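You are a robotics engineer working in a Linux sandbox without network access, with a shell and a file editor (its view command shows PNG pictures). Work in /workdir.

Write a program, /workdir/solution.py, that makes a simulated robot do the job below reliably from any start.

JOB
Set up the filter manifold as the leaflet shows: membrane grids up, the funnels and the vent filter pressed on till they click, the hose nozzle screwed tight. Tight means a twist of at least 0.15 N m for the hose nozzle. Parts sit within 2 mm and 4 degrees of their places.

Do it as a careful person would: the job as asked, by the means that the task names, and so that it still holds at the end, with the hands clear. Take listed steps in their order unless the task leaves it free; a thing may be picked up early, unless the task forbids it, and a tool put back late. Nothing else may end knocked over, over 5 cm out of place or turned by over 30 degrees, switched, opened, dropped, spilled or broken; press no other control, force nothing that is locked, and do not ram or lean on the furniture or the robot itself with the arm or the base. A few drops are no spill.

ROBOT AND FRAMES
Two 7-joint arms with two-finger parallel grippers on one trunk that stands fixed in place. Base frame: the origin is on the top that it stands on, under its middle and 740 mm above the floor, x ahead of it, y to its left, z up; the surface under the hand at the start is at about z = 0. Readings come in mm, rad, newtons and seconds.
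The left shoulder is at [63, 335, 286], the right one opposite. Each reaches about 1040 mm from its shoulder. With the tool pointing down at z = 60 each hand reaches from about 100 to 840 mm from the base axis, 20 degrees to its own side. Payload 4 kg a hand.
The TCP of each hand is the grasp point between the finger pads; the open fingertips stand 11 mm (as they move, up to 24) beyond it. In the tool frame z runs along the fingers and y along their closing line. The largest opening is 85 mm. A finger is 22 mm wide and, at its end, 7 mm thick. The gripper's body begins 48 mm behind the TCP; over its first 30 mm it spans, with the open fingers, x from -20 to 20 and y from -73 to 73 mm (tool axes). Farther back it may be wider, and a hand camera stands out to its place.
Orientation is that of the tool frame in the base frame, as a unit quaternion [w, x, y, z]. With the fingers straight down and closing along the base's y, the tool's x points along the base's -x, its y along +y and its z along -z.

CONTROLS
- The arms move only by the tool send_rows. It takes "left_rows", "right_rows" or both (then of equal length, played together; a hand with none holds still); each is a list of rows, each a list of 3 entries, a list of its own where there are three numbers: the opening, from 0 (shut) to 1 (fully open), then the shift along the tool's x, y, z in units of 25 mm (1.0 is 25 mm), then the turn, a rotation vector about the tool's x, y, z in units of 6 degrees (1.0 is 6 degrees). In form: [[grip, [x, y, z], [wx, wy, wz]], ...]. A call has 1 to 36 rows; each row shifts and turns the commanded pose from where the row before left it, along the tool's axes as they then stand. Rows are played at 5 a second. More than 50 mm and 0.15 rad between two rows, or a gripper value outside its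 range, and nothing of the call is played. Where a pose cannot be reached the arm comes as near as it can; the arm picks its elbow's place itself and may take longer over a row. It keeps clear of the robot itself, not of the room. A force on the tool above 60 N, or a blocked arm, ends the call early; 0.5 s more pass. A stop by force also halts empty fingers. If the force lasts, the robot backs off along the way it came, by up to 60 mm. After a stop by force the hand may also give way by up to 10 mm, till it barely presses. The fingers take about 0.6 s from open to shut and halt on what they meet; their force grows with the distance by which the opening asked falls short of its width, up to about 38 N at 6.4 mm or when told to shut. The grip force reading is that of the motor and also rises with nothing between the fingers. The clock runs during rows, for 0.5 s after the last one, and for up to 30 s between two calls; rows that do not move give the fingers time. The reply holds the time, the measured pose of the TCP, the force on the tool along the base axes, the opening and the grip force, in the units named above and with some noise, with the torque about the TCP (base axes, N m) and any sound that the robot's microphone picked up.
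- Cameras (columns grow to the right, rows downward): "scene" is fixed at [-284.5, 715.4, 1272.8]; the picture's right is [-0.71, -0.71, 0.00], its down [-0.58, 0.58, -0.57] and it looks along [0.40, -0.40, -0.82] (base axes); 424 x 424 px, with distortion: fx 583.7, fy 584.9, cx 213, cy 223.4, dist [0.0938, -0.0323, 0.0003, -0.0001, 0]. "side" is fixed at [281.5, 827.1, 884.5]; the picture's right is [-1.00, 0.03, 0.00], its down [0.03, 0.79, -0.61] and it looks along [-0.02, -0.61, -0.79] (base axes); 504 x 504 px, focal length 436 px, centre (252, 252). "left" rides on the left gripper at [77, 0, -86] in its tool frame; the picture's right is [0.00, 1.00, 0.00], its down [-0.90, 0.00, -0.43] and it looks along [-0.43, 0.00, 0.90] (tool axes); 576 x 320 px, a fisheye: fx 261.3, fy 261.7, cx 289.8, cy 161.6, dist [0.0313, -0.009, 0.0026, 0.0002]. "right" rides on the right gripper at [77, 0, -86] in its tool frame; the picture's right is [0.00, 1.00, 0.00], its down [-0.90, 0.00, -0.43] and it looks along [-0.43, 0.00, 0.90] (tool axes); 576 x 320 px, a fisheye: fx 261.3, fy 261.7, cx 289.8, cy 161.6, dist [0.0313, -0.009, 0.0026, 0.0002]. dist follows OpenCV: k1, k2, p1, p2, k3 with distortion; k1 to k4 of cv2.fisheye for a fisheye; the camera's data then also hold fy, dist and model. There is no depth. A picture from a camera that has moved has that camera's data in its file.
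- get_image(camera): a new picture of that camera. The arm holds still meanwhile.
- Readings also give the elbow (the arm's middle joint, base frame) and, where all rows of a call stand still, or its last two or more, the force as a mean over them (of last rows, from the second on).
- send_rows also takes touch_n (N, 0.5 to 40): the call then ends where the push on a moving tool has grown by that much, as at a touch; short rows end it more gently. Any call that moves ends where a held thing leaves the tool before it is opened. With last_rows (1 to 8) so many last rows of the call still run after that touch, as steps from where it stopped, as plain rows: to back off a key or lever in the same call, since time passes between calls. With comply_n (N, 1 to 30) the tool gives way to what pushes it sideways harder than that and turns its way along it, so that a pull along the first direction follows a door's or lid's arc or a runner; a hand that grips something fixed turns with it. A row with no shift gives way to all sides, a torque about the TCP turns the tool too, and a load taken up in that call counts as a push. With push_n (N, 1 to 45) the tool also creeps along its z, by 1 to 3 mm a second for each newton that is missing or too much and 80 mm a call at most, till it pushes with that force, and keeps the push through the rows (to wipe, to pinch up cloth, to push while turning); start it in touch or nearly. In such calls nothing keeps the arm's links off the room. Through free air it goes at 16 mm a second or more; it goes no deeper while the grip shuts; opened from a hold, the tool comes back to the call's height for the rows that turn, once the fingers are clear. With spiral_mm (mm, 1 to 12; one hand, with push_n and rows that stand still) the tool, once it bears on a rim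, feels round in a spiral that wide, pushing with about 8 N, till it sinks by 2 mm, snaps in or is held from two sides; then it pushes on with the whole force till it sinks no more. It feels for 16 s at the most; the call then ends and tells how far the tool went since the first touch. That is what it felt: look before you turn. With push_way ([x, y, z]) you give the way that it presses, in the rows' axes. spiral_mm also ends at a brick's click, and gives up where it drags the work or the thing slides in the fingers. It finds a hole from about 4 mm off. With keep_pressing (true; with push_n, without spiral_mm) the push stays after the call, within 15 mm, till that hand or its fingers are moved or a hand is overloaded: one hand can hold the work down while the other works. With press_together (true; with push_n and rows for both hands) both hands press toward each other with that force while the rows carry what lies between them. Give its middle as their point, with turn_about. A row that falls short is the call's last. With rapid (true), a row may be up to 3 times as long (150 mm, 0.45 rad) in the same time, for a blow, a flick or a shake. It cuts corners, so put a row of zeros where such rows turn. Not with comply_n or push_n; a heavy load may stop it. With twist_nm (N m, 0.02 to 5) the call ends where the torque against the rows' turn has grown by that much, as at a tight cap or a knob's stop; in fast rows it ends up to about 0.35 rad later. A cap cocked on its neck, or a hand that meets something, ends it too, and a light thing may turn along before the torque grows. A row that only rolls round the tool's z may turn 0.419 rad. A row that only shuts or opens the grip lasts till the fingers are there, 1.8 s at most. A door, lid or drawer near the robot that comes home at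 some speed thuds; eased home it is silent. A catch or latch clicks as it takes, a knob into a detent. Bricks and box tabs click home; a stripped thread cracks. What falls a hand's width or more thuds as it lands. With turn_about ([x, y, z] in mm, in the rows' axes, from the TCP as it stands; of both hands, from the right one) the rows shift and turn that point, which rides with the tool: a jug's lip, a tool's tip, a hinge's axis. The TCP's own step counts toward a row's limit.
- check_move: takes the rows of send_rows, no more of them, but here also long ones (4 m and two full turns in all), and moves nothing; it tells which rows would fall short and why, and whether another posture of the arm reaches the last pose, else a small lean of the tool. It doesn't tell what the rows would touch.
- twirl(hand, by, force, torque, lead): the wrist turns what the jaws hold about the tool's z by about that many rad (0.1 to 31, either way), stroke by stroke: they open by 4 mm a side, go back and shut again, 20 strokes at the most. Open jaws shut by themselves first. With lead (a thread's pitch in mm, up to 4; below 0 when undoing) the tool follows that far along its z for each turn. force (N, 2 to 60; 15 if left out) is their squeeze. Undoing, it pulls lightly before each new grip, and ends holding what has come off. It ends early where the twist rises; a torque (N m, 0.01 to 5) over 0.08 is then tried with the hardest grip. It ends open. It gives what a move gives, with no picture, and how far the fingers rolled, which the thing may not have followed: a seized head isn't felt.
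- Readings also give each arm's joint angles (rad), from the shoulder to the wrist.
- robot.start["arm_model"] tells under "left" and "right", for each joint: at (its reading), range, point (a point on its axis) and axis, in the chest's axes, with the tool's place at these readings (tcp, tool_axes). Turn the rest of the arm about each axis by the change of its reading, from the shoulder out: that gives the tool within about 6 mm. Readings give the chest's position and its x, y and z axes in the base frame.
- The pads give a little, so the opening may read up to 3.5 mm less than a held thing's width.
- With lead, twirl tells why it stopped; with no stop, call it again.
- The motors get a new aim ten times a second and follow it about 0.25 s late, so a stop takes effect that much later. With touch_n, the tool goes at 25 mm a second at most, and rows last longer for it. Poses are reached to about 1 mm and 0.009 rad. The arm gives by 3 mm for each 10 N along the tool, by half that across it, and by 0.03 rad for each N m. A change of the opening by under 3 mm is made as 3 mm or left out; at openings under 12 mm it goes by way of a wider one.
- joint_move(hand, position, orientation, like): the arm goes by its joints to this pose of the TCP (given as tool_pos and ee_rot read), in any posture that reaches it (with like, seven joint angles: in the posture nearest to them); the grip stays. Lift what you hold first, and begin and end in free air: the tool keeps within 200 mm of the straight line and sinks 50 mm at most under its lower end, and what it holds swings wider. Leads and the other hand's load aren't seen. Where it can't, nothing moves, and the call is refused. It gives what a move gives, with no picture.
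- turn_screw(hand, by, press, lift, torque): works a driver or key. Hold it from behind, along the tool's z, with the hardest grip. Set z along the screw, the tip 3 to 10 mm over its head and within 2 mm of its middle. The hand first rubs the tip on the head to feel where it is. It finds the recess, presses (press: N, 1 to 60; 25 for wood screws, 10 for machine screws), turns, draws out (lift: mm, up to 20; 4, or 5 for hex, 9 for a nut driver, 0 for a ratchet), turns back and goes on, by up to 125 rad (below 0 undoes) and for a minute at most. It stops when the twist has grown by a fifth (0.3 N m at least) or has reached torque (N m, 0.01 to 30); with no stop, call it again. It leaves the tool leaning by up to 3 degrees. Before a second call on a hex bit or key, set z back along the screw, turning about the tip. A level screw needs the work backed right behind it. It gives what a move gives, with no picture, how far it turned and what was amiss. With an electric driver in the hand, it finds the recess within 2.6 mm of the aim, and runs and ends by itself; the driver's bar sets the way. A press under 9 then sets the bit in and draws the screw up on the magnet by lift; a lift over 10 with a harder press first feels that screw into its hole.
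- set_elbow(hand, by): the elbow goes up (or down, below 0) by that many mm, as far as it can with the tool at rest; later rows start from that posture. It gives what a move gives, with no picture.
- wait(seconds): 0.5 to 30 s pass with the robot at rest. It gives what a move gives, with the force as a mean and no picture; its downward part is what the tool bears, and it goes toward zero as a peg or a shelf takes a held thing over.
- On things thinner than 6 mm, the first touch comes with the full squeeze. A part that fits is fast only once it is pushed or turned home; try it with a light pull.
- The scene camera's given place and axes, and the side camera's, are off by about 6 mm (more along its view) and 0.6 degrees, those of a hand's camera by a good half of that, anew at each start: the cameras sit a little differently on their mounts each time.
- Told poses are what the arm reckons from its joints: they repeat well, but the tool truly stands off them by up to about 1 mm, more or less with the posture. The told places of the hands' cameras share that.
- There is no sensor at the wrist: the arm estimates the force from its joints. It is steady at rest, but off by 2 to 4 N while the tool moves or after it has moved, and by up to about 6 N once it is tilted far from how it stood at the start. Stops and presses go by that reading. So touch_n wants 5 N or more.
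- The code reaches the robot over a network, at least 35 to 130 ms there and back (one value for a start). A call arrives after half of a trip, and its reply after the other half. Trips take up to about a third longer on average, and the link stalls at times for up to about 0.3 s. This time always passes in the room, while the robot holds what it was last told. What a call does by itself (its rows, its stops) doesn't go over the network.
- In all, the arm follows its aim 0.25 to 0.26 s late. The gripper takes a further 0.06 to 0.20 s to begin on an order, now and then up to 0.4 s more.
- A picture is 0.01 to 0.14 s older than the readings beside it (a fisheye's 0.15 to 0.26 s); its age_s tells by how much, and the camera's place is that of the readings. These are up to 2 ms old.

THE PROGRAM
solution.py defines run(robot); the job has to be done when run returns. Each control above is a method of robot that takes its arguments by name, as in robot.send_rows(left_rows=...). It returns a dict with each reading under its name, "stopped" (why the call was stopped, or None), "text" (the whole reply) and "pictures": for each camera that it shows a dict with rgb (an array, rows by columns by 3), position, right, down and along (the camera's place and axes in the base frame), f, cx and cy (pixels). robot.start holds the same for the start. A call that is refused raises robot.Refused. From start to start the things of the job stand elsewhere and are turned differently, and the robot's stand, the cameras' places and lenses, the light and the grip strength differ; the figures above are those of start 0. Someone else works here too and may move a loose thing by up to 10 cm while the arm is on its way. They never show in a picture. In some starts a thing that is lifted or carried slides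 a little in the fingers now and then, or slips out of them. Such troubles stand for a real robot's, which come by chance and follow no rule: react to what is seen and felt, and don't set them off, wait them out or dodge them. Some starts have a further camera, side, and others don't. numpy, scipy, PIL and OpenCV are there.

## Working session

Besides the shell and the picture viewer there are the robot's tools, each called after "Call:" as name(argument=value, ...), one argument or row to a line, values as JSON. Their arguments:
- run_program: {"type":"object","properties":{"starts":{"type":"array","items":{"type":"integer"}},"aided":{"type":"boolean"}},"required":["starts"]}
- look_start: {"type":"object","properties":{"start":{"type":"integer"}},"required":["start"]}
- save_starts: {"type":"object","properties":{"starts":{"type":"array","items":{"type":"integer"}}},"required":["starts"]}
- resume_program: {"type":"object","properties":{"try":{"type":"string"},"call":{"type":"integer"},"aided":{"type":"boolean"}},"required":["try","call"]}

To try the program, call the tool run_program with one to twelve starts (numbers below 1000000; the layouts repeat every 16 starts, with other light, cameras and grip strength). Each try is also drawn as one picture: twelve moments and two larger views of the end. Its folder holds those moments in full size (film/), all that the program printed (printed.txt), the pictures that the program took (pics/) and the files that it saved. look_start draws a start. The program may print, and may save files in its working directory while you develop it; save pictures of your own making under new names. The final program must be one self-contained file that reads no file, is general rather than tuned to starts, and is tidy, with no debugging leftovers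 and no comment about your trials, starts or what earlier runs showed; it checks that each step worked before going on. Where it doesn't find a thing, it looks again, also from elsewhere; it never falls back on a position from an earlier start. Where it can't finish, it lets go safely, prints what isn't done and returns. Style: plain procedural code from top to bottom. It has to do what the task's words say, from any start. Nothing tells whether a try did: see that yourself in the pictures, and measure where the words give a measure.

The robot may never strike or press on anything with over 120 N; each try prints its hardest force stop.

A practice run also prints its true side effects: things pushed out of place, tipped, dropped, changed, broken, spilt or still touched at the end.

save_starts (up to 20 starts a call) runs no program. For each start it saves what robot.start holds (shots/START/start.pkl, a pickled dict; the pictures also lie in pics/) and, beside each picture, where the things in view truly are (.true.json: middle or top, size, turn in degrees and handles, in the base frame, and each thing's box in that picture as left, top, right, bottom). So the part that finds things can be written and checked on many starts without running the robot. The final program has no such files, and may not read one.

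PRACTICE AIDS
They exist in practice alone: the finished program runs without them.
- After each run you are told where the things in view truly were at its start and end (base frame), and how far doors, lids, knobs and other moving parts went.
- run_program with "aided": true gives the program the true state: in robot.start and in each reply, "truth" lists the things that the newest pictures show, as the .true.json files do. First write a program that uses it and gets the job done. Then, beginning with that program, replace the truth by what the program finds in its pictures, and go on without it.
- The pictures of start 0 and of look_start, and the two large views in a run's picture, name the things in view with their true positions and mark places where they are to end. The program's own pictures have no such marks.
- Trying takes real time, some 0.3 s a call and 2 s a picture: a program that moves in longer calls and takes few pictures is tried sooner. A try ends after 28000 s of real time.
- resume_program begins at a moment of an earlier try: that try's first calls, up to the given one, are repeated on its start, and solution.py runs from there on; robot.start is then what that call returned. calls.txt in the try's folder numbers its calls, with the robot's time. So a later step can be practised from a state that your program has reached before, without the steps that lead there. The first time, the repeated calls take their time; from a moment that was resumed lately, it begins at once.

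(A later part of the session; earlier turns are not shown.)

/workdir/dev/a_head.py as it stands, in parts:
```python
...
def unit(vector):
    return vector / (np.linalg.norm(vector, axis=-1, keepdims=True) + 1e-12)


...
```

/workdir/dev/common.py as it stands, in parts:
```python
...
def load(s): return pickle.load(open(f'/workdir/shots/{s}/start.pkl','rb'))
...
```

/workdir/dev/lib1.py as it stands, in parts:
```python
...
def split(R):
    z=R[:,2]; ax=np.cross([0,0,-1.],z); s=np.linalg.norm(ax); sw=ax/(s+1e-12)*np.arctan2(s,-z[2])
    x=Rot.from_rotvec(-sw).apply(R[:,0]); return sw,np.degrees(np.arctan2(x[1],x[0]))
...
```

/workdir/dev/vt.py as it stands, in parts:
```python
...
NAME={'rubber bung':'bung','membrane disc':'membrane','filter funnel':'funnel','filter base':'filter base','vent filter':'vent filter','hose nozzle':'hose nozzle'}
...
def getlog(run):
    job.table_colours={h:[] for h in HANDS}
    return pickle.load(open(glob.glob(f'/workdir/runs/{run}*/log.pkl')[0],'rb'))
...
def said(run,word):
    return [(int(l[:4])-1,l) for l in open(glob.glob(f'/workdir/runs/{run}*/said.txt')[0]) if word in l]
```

View /tmp/m100.png

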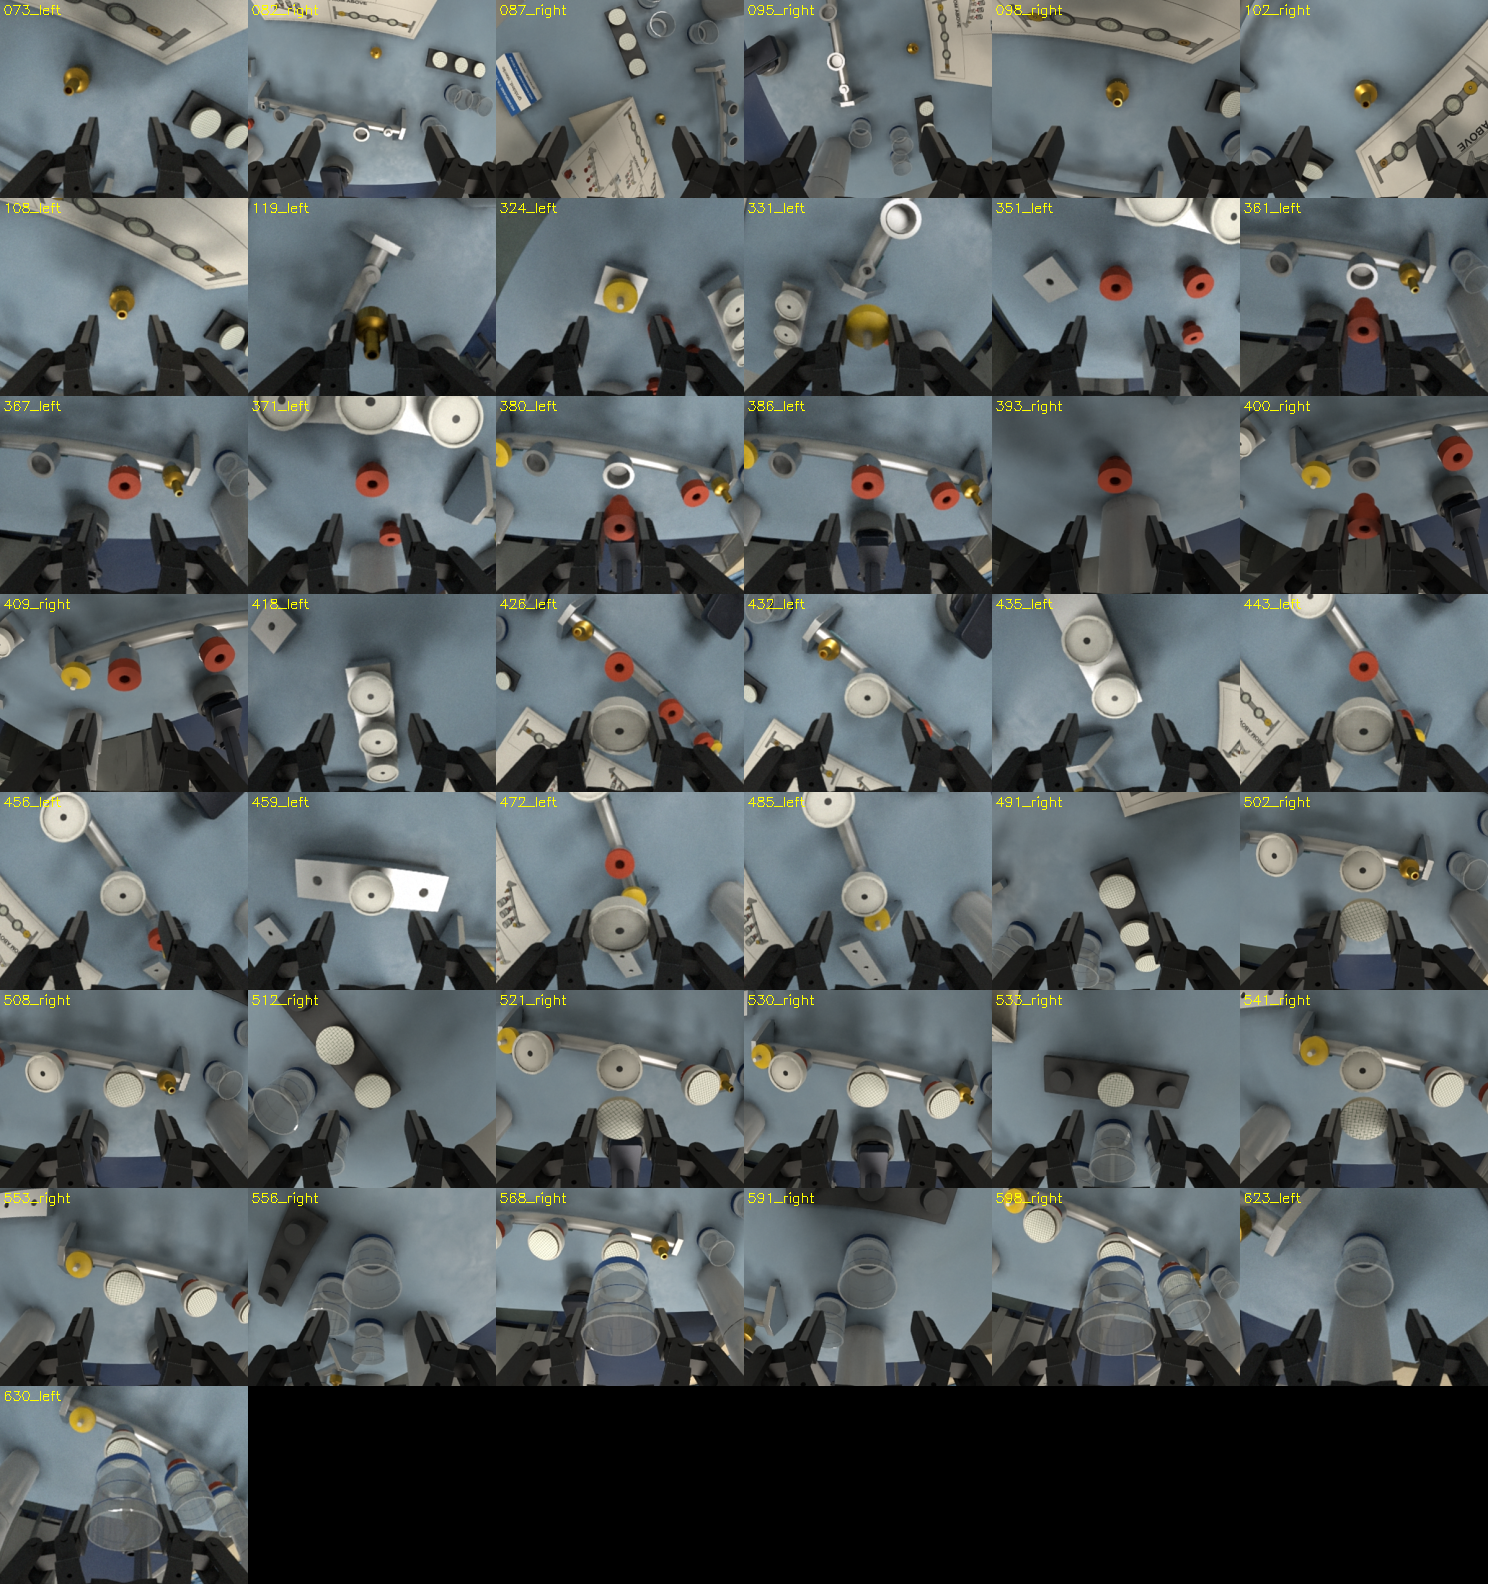

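View /tmp/m103.png

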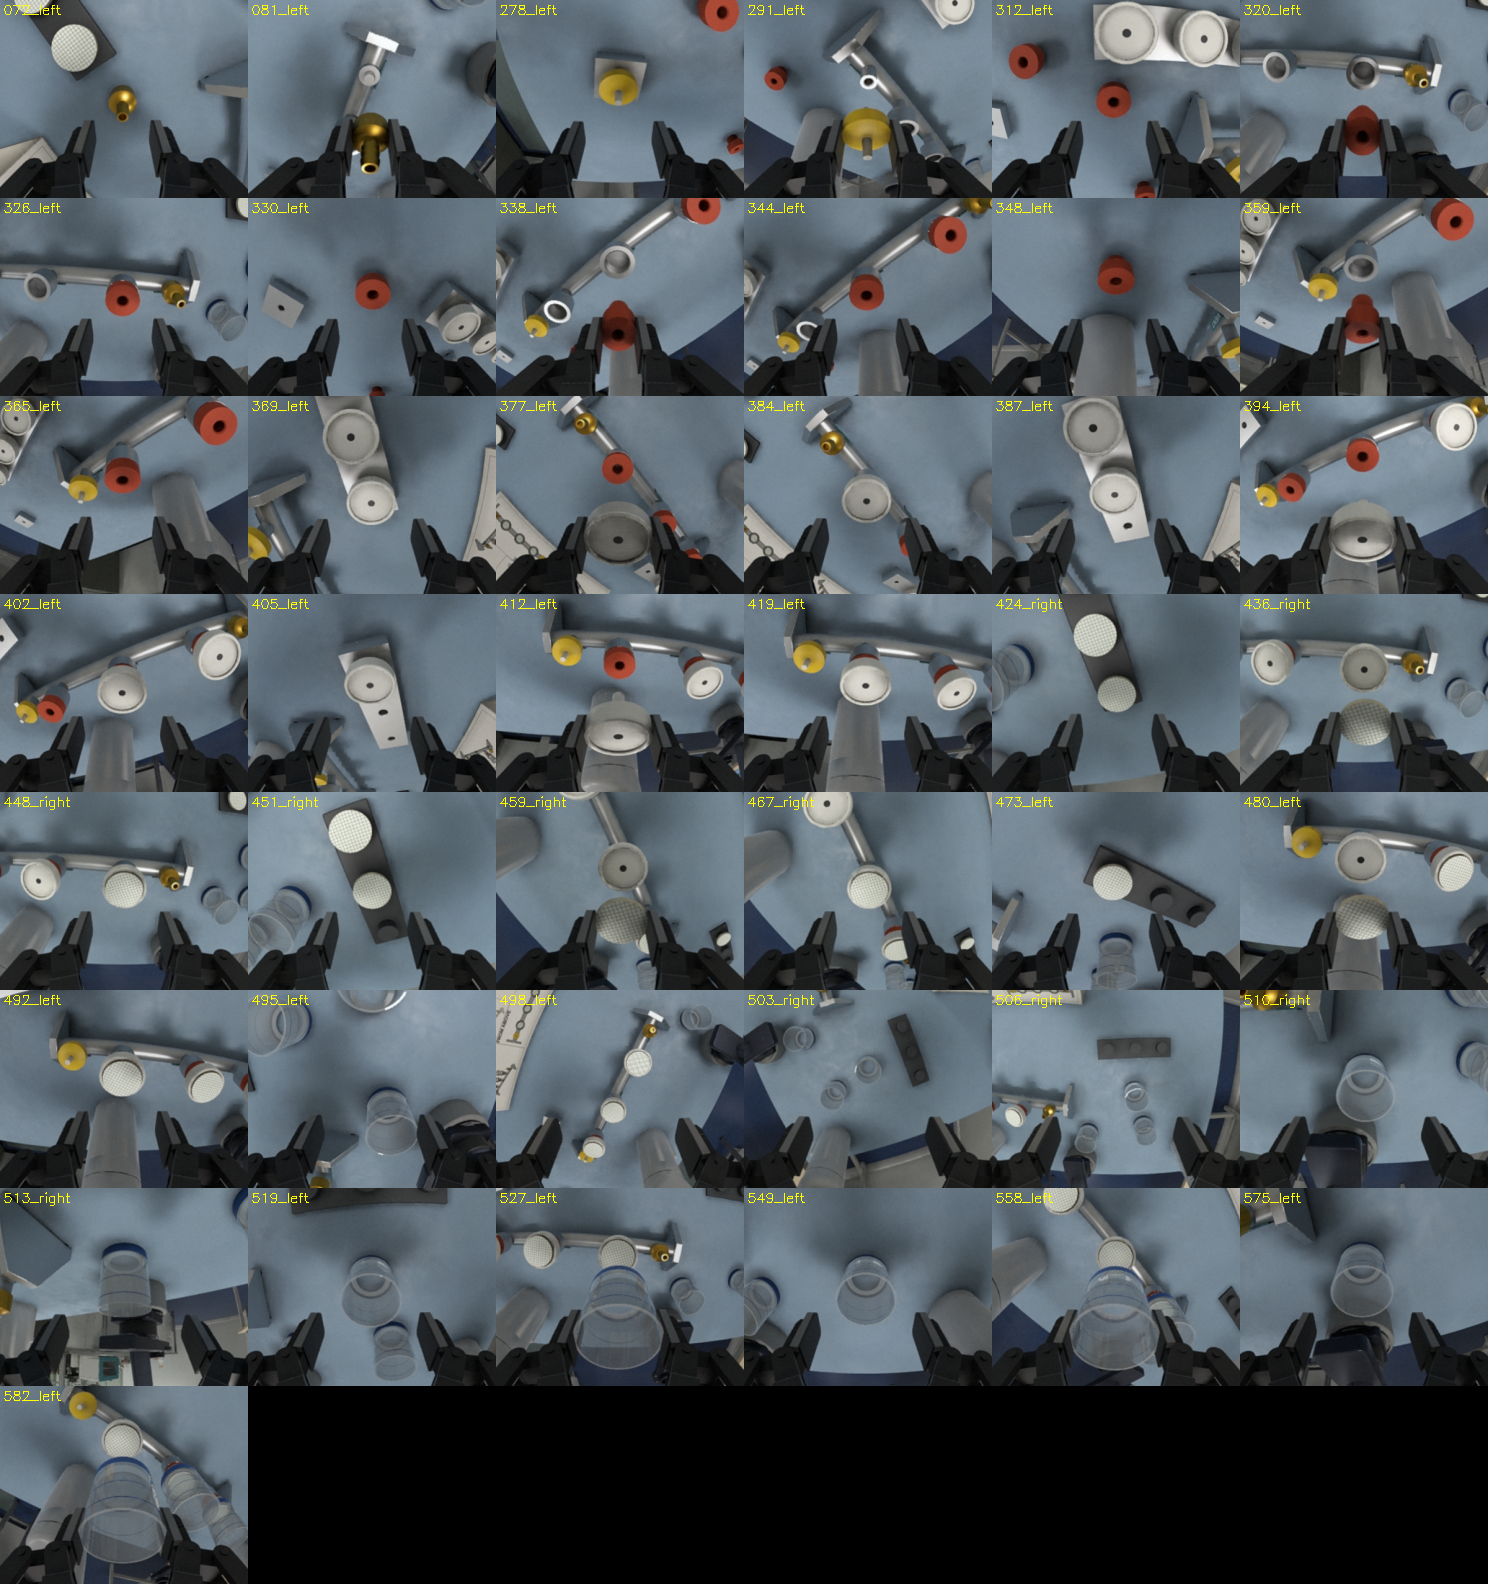

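View /tmp/m106.png

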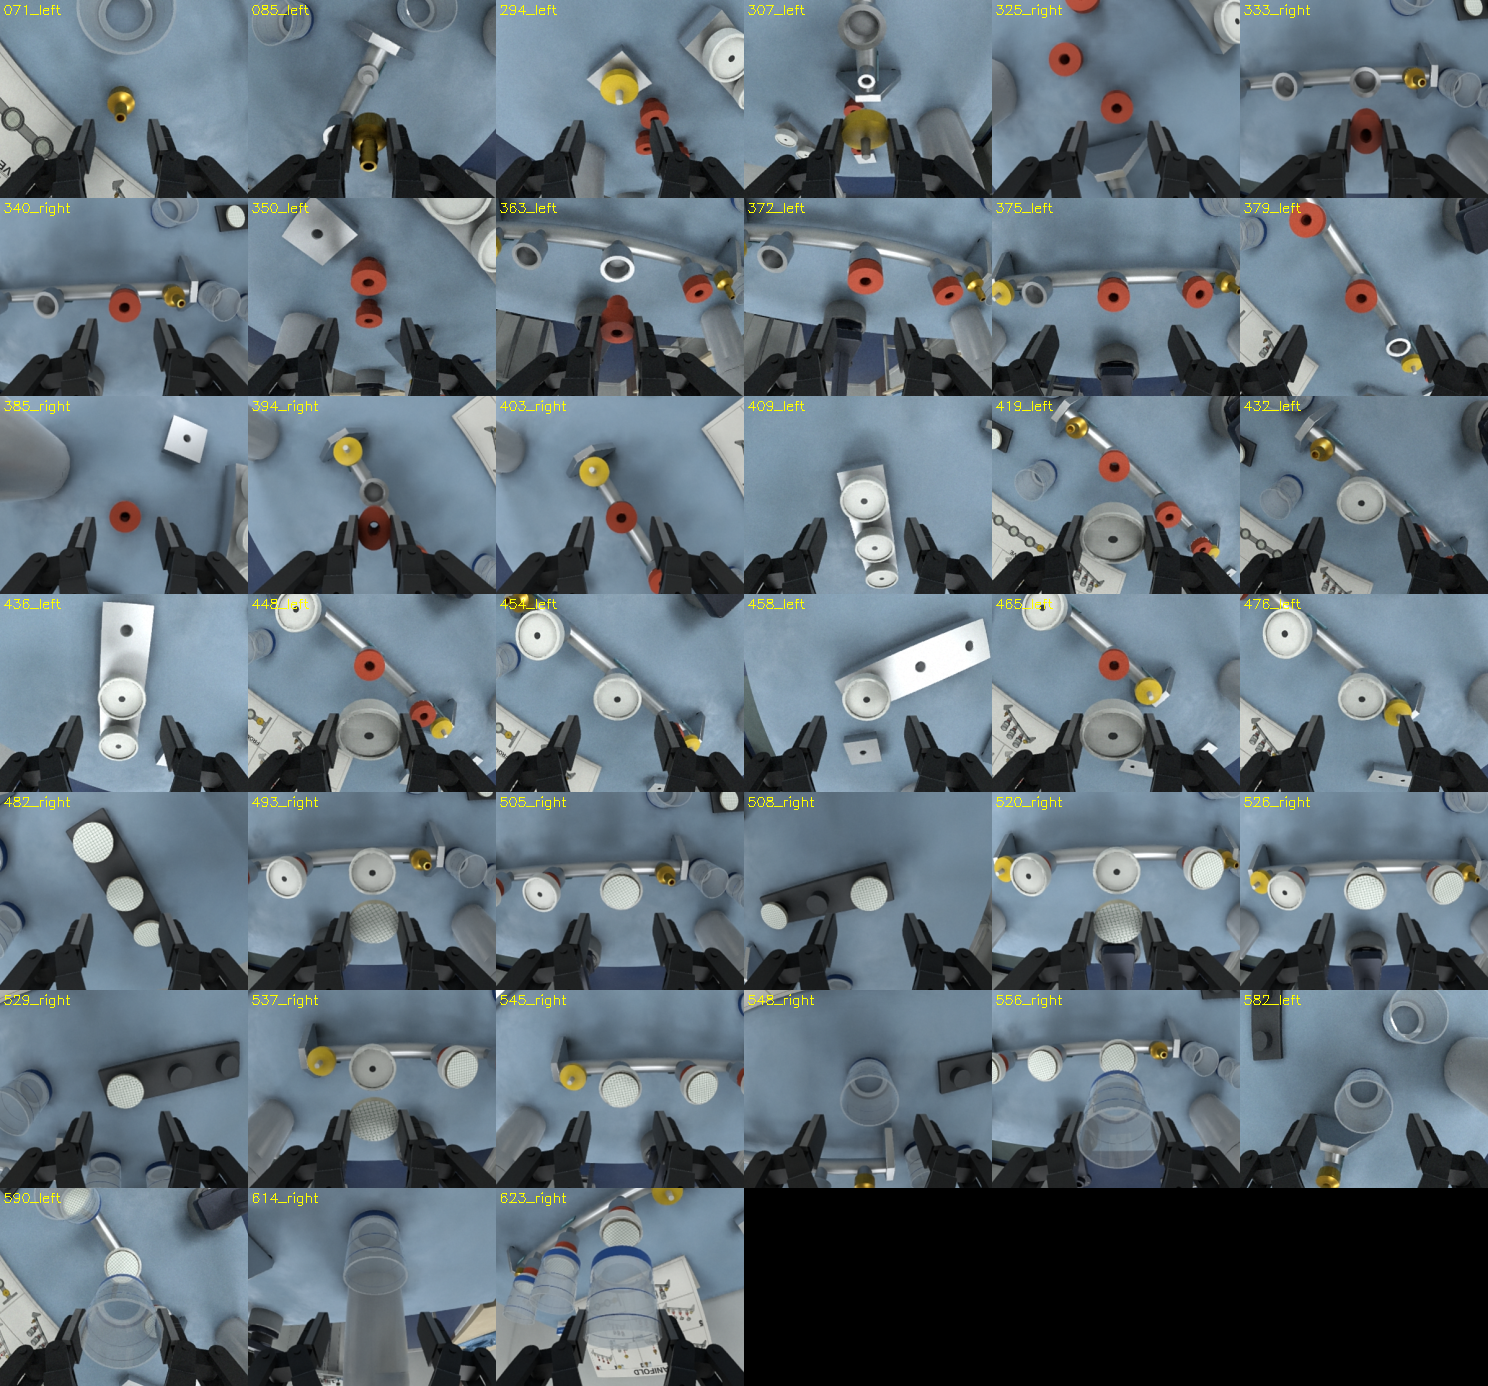

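```bash
cd /workdir && cat > /tmp/chk.py <<'EOF'
import glob,json,re,cv2,numpy as np
# start: manifold x,y,yaw ; per port (bung, base, membrane, funnel) ; vent ; nozzle  (true end places)
E={100:((205,11,-102),[[(225,109),(225,108),(226,108),(225,108)],[(205,10),(205,11),(205,10),(205,11)],[(185,-86),(185,-87),(185,-86),(185,-87)]],(239,173),(172,-151)),
101:((198,162,-94),[[(205,263),(205,263),(204,263),(205,263)],[(198,163),(198,163),(199,163),(198,163)],[(192,63),(192,63),(192,62),(192,63)]],(209,327),(188,-3)),
102:((207,102,-98),[[(221,201)]*4,[(208,102),(208,103),(208,103),(208,103)],[(194,3)]*4],(230,265),(185,-62)),
103:((218,214,-96),[[(227,313),(227,313),(227,312),(227,313)],[(217,214),(217,215),(217,215),(217,215)],[(207,115),(207,114),(207,114),(207,114)]],(235,378),(201,50)),
104:((236,109,-88),[[(232,209),(233,209),(233,209),(233,209)],[(236,109),(236,109),(237,109),(236,109)],[(240,9)]*4],(229,274),(243,-56)),
105:((192,-135,-96),[[(202,-37)]*4,[(191,-136),(191,-136),(191,-135),(191,-136)],[(182,-235),(181,-235),(182,-235),(181,-235)]],(208,29),(176,-300)),
106:((217,5,-88),[[(213,104),(213,104),(212,104),(213,104)],[(216,5),(215,5),(215,4),(215,5)],[(221,-95),(221,-95),(221,-94),(221,-95)]],(210,169),(223,-160)),
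107:((230,-2,-92),[[(233,99)]*4,[(230,-2),(230,-1),(230,-1),(230,-1)],[(227,-102),(227,-103),(227,-103),(227,-103)]],(235,163),(225,-167)),
108:((231,-199,-87),[[(226,-100)]*4,[(231,-200)]*4,[(236,-300),(237,-300),(237,-300),(237,-300)]],(222,-35),(239,-364)),
109:((259,211,-95),[[(267,310),(267,310),(268,310),(267,310)],[(258,211),(258,210),(258,210),(258,210)],[(250,111),(251,111),(251,111),(251,111)]],(272,376),(246,47)),
110:((251,97,-87),[[(245,197),(245,198),(245,198),(245,198)],[(252,98)]*4,[(257,-3)]*4],(242,262),(261,-67)),
111:((206,110,-84),[[(196,210),(197,210),(198,210),(197,210)],[(207,110),(207,111),(207,110),(207,111)],[(216,10)]*4],(189,274),(224,-54))}
tiles=[]
for s,(m,st,v,n) in E.items():
    v,n=np.array(v,float),np.array(n,float); mid=(v+n+np.array(m[:2]))/3; u=(v-n)/np.linalg.norm(v-n)
    off=[[np.linalg.norm(np.array(p)-(mid+o*u)) for p in k] for k,o in zip(st,(100,0,-100))]
    rel=[max(np.linalg.norm(np.array(k[i])-k[j]) for i,j in((1,0),(2,1),(3,1))) for k in st]
    print(s,'from port axis',np.round(np.max(off,1),1),'from own support',np.round(rel,1))
    fs=sorted(glob.glob(f'runs/054_start{s}/pics/*.json'),key=lambda f:int(f.split('/')[-1].split('_')[0]))
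    for k in st:
        P=np.array([*k[2],137.]); got=[]
        for f in fs:
            c=json.load(open(f))
            if c.get('model')!='fisheye': continue
            x,y,z=[(P-c['position'])@np.array(c[a]) for a in('right','down','along')]
            r=np.hypot(x,y); t=np.arctan2(r,z); px=np.array([c['cx']+c['f']*t*x/r,c['cy']+c['f']*t*y/r])
            if np.sqrt(r*r+z*z)<260 and abs(px[0]-c['cx'])<25 and 60<px[1]<200: got.append((f,px,np.sqrt(r*r+z*z)))
        f,px,d=got[-2]; h=int(261*30/d)
        im=cv2.getRectSubPix(cv2.imread(f[:-4]+'png'),(2*h,2*h),tuple(map(float,px)))
        im=cv2.resize(im,(150,150),interpolation=cv2.INTER_CUBIC); cv2.putText(im,str(s),(2,12),0,.45,(0,0,255),1); tiles.append(im)
cv2.imwrite('/tmp/grids.png',np.vstack([np.hstack(tiles[i:i+9]) for i in range(0,36,9)]))
EOF
python3 /tmp/chk.py
```

```text
100 from port axis [1.1 1.1 0.9] from own support [1. 1. 1.]
101 from port axis [1.4 1.2 0.8] from own support [1. 1. 1.]
102 from port axis [0.3 1.5 0.5] from own support [0. 1. 0.]
103 from port axis [2.  1.4 0.9] from own support [1. 1. 1.]
104 from port axis [1.2 1.  0.3] from own support [1. 1. 0.]
105 from port axis [1.2 1.2 1.3] from own support [0. 1. 1.]
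106 from port axis [0.9 1.8 1.3] from own support [1. 1. 1.]
107 from port axis [1. 1. 1.] from own support [0. 1. 1.]
108 from port axis [0.7 0.7 1.4] from own support [0. 0. 1.]
109 from port axis [1.5 1.7 1.3] from own support [1. 1. 1.]
110 from port axis [1.  0.9 0.5] from own support [1. 0. 0.]
111 from port axis [2.3 1.2 1.1] from own support [1. 1. 0.]
```

View /tmp/grids.png

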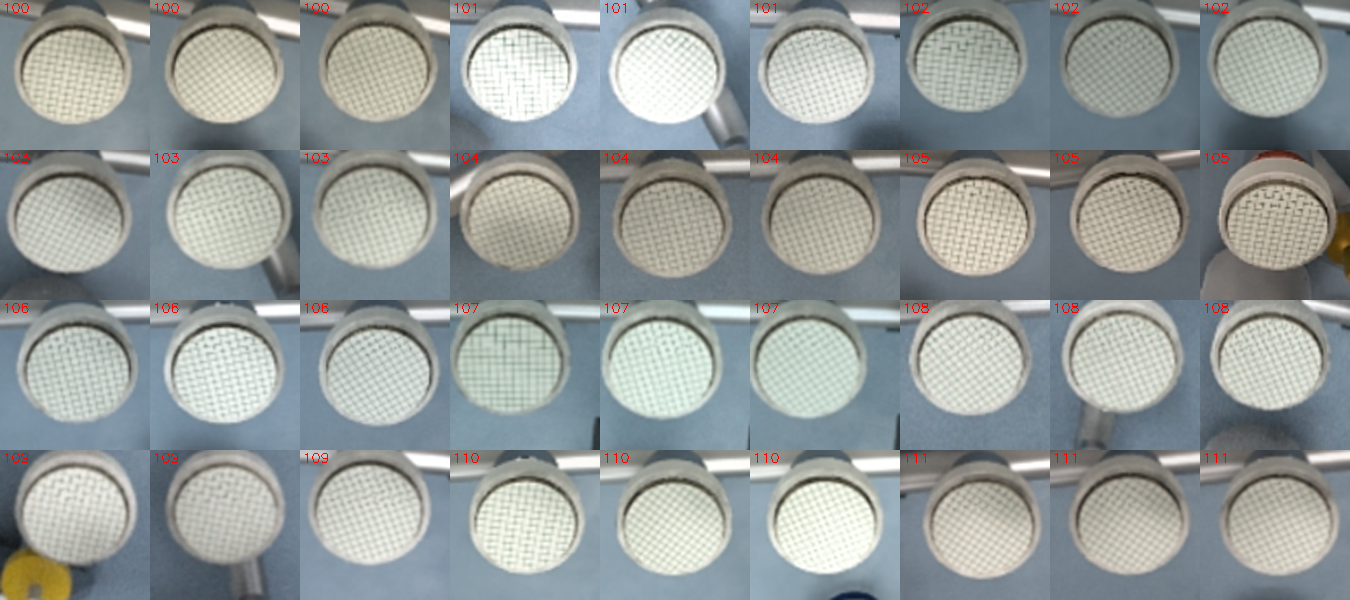

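```bash
cd /workdir/dev && cat > t72.py <<'EOF'
from vt import *
H={'bung':101,'filter base':111,'membrane':134,'funnel':161,'hose nozzle':89,'vent filter':86}
R=[]
for path in sorted(glob.glob('/workdir/runs/04[3-9]*/said.txt')+glob.glob('/workdir/runs/053*/said.txt')):
    run=path.split('/')[3]; L=getlog(run)
    T=[l[2]['truth'] for l in L if isinstance(l[2],dict) and l[2].get('truth')]
    if not T: continue
    # state over the pictures taken once all three membranes lie: average over frames
    rows=[]
    for TT in T:
        d={}
        for t in TT:
            k=NAME.get(t['name'])
            if 'manifold' in t['name']: d['m']=[np.array(t['centre'][:2])]
            elif k and abs(t['centre'][2]-H.get(k,0))<1.1 and t['tilt']<3: d.setdefault(k,[]).append(np.array(t['centre'][:2]))
        rows.append(d)
    last={}
    for d in rows:
        for k in ('m','hose nozzle','vent filter'):
            if k in d: last[k]=d[k][0]
        if len([k for k in last if k in('m','hose nozzle','vent filter')])<3: continue
        mid=(last['m']+last['hose nozzle']+last['vent filter'])/3; u=unit(last['vent filter']-last['hose nozzle'])
        for o in(-100,0,100):
            for k in('bung','filter base','membrane','funnel'):
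                for p in d.get(k,[]):
                    if np.linalg.norm(p-mid-o*u)<6: last[o,k]=p-mid-o*u
    if 'vent filter' in last: span=np.linalg.norm(last['vent filter']-last['hose nozzle'])
    for o in(-100,0,100):
        if all((o,k) in last for k in('bung','filter base','membrane')): R.append([last[o,k] for k in('bung','filter base','membrane')]+[(span-330,0)])
R=np.array(R); print(len(R),'stacks; span err rms',R[:,3,0].std().round(2))
for i,k in enumerate(('bung','base','membrane')):
    n=np.linalg.norm(R[:,i],axis=1); print(k,'mean',R[:,i].mean(0).round(2),'rms',np.sqrt((n**2).mean()).round(2),'less rounding',np.sqrt((n**2).mean()-2*.37**2).round(2),'max',np.sort(n)[-6:].round(1))
for i in(1,2):
    d=R[:,i]-R[:,i-1]; n=np.linalg.norm(d,axis=1); print('rel',i,d.mean(0).round(2),np.sqrt((n**2).mean()).round(2),n.max().round(1),'corr with support',((d*R[:,i-1]).sum(1).mean()).round(2))
EOF
python3 t72.py
```

```text
Traceback (most recent call last):
  File "/workdir/dev/t72.py", line 27, in <module>
    if 'vent filter' in last: span=np.linalg.norm(last['vent filter']-last['hose nozzle'])
                                                                      ~~~~^^^^^^^^^^^^^^^
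KeyError: 'hose nozzle'
```

```bash
cd /workdir/dev && sed -i "s/if 'vent filter' in last: span/if 'vent filter' in last and 'hose nozzle' in last: span/" t72.py && python3 t72.py
```

```text
108 stacks; span err rms 0.42
bung mean [-0.12  0.01] rms 0.77 less rounding 0.57 max [1.3 1.3 1.3 1.3 1.4 1.6]
base mean [-0.13 -0.03] rms 1.0 less rounding 0.85 max [1.6 1.6 1.6 1.7 1.7 1.9]
membrane mean [-0.14  0.  ] rms 1.17 less rounding 1.04 max [2.  2.  2.  2.  2.1 2.3]
rel 1 [-0.01 -0.04] 0.69 1.4 corr with support -0.03
rel 2 [-0.01  0.03] 0.68 1.4 corr with support -0.05
```

```bash
cd /workdir/dev && cat > t73.py <<'EOF'
from vt import *
for path in sorted(glob.glob('/workdir/runs/053*/said.txt')):
    run=path.split('/')[3]; L=getlog(run)
    S=[i for i,l in enumerate(L) if any('screw_home' in w for w in l[3])]
    st=[i for i in S if 'twist_nm' in L[i][1]]
    h='left' if 'left_rows' in L[S[0]][1] else 'right'
    def mz(i):
        r=L[i][2]; ax=Rotation.from_quat(np.roll(r[h+'_ee_rot'],-1)).as_matrix()
        return r[h+'_moment'][2]
    # moment about the vertical at the end of each stroke, less that with open fingers before it
    v=[round(mz(i+1)-mz(i-2),2) for i in st[1:]]
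    print(run,h,'free strokes',np.round(np.median(v[:15]),2),'last strokes',v[-5:])
EOF
python3 t73.py
```

```text
053_start92 right free strokes 0.02 last strokes [-0.04, 0.17, 0.43, 0.27, 0.23]
053_start93 left free strokes 0.02 last strokes [0.03, 0.13, 0.23, 0.1, 0.23]
053_start94 right free strokes 0.04 last strokes [0.05, 0.5, 0.19, 0.23, 0.1]
053_start95 left free strokes 0.0 last strokes [0.2, 0.01, 0.18, 0.29, 0.14]
053_start96 left free strokes 0.01 last strokes [-0.02, 0.25, 0.38, 0.35, 0.4]
053_start97 left free strokes -0.07 last strokes [-0.1, 0.31, 0.26, 0.15, 0.47]
053_start98 right free strokes 0.04 last strokes [0.16, 0.34, 0.39, 0.16, 0.31]
053_start99 left free strokes 0.0 last strokes [0.02, 0.1, 0.38, 0.24, 0.27]
```

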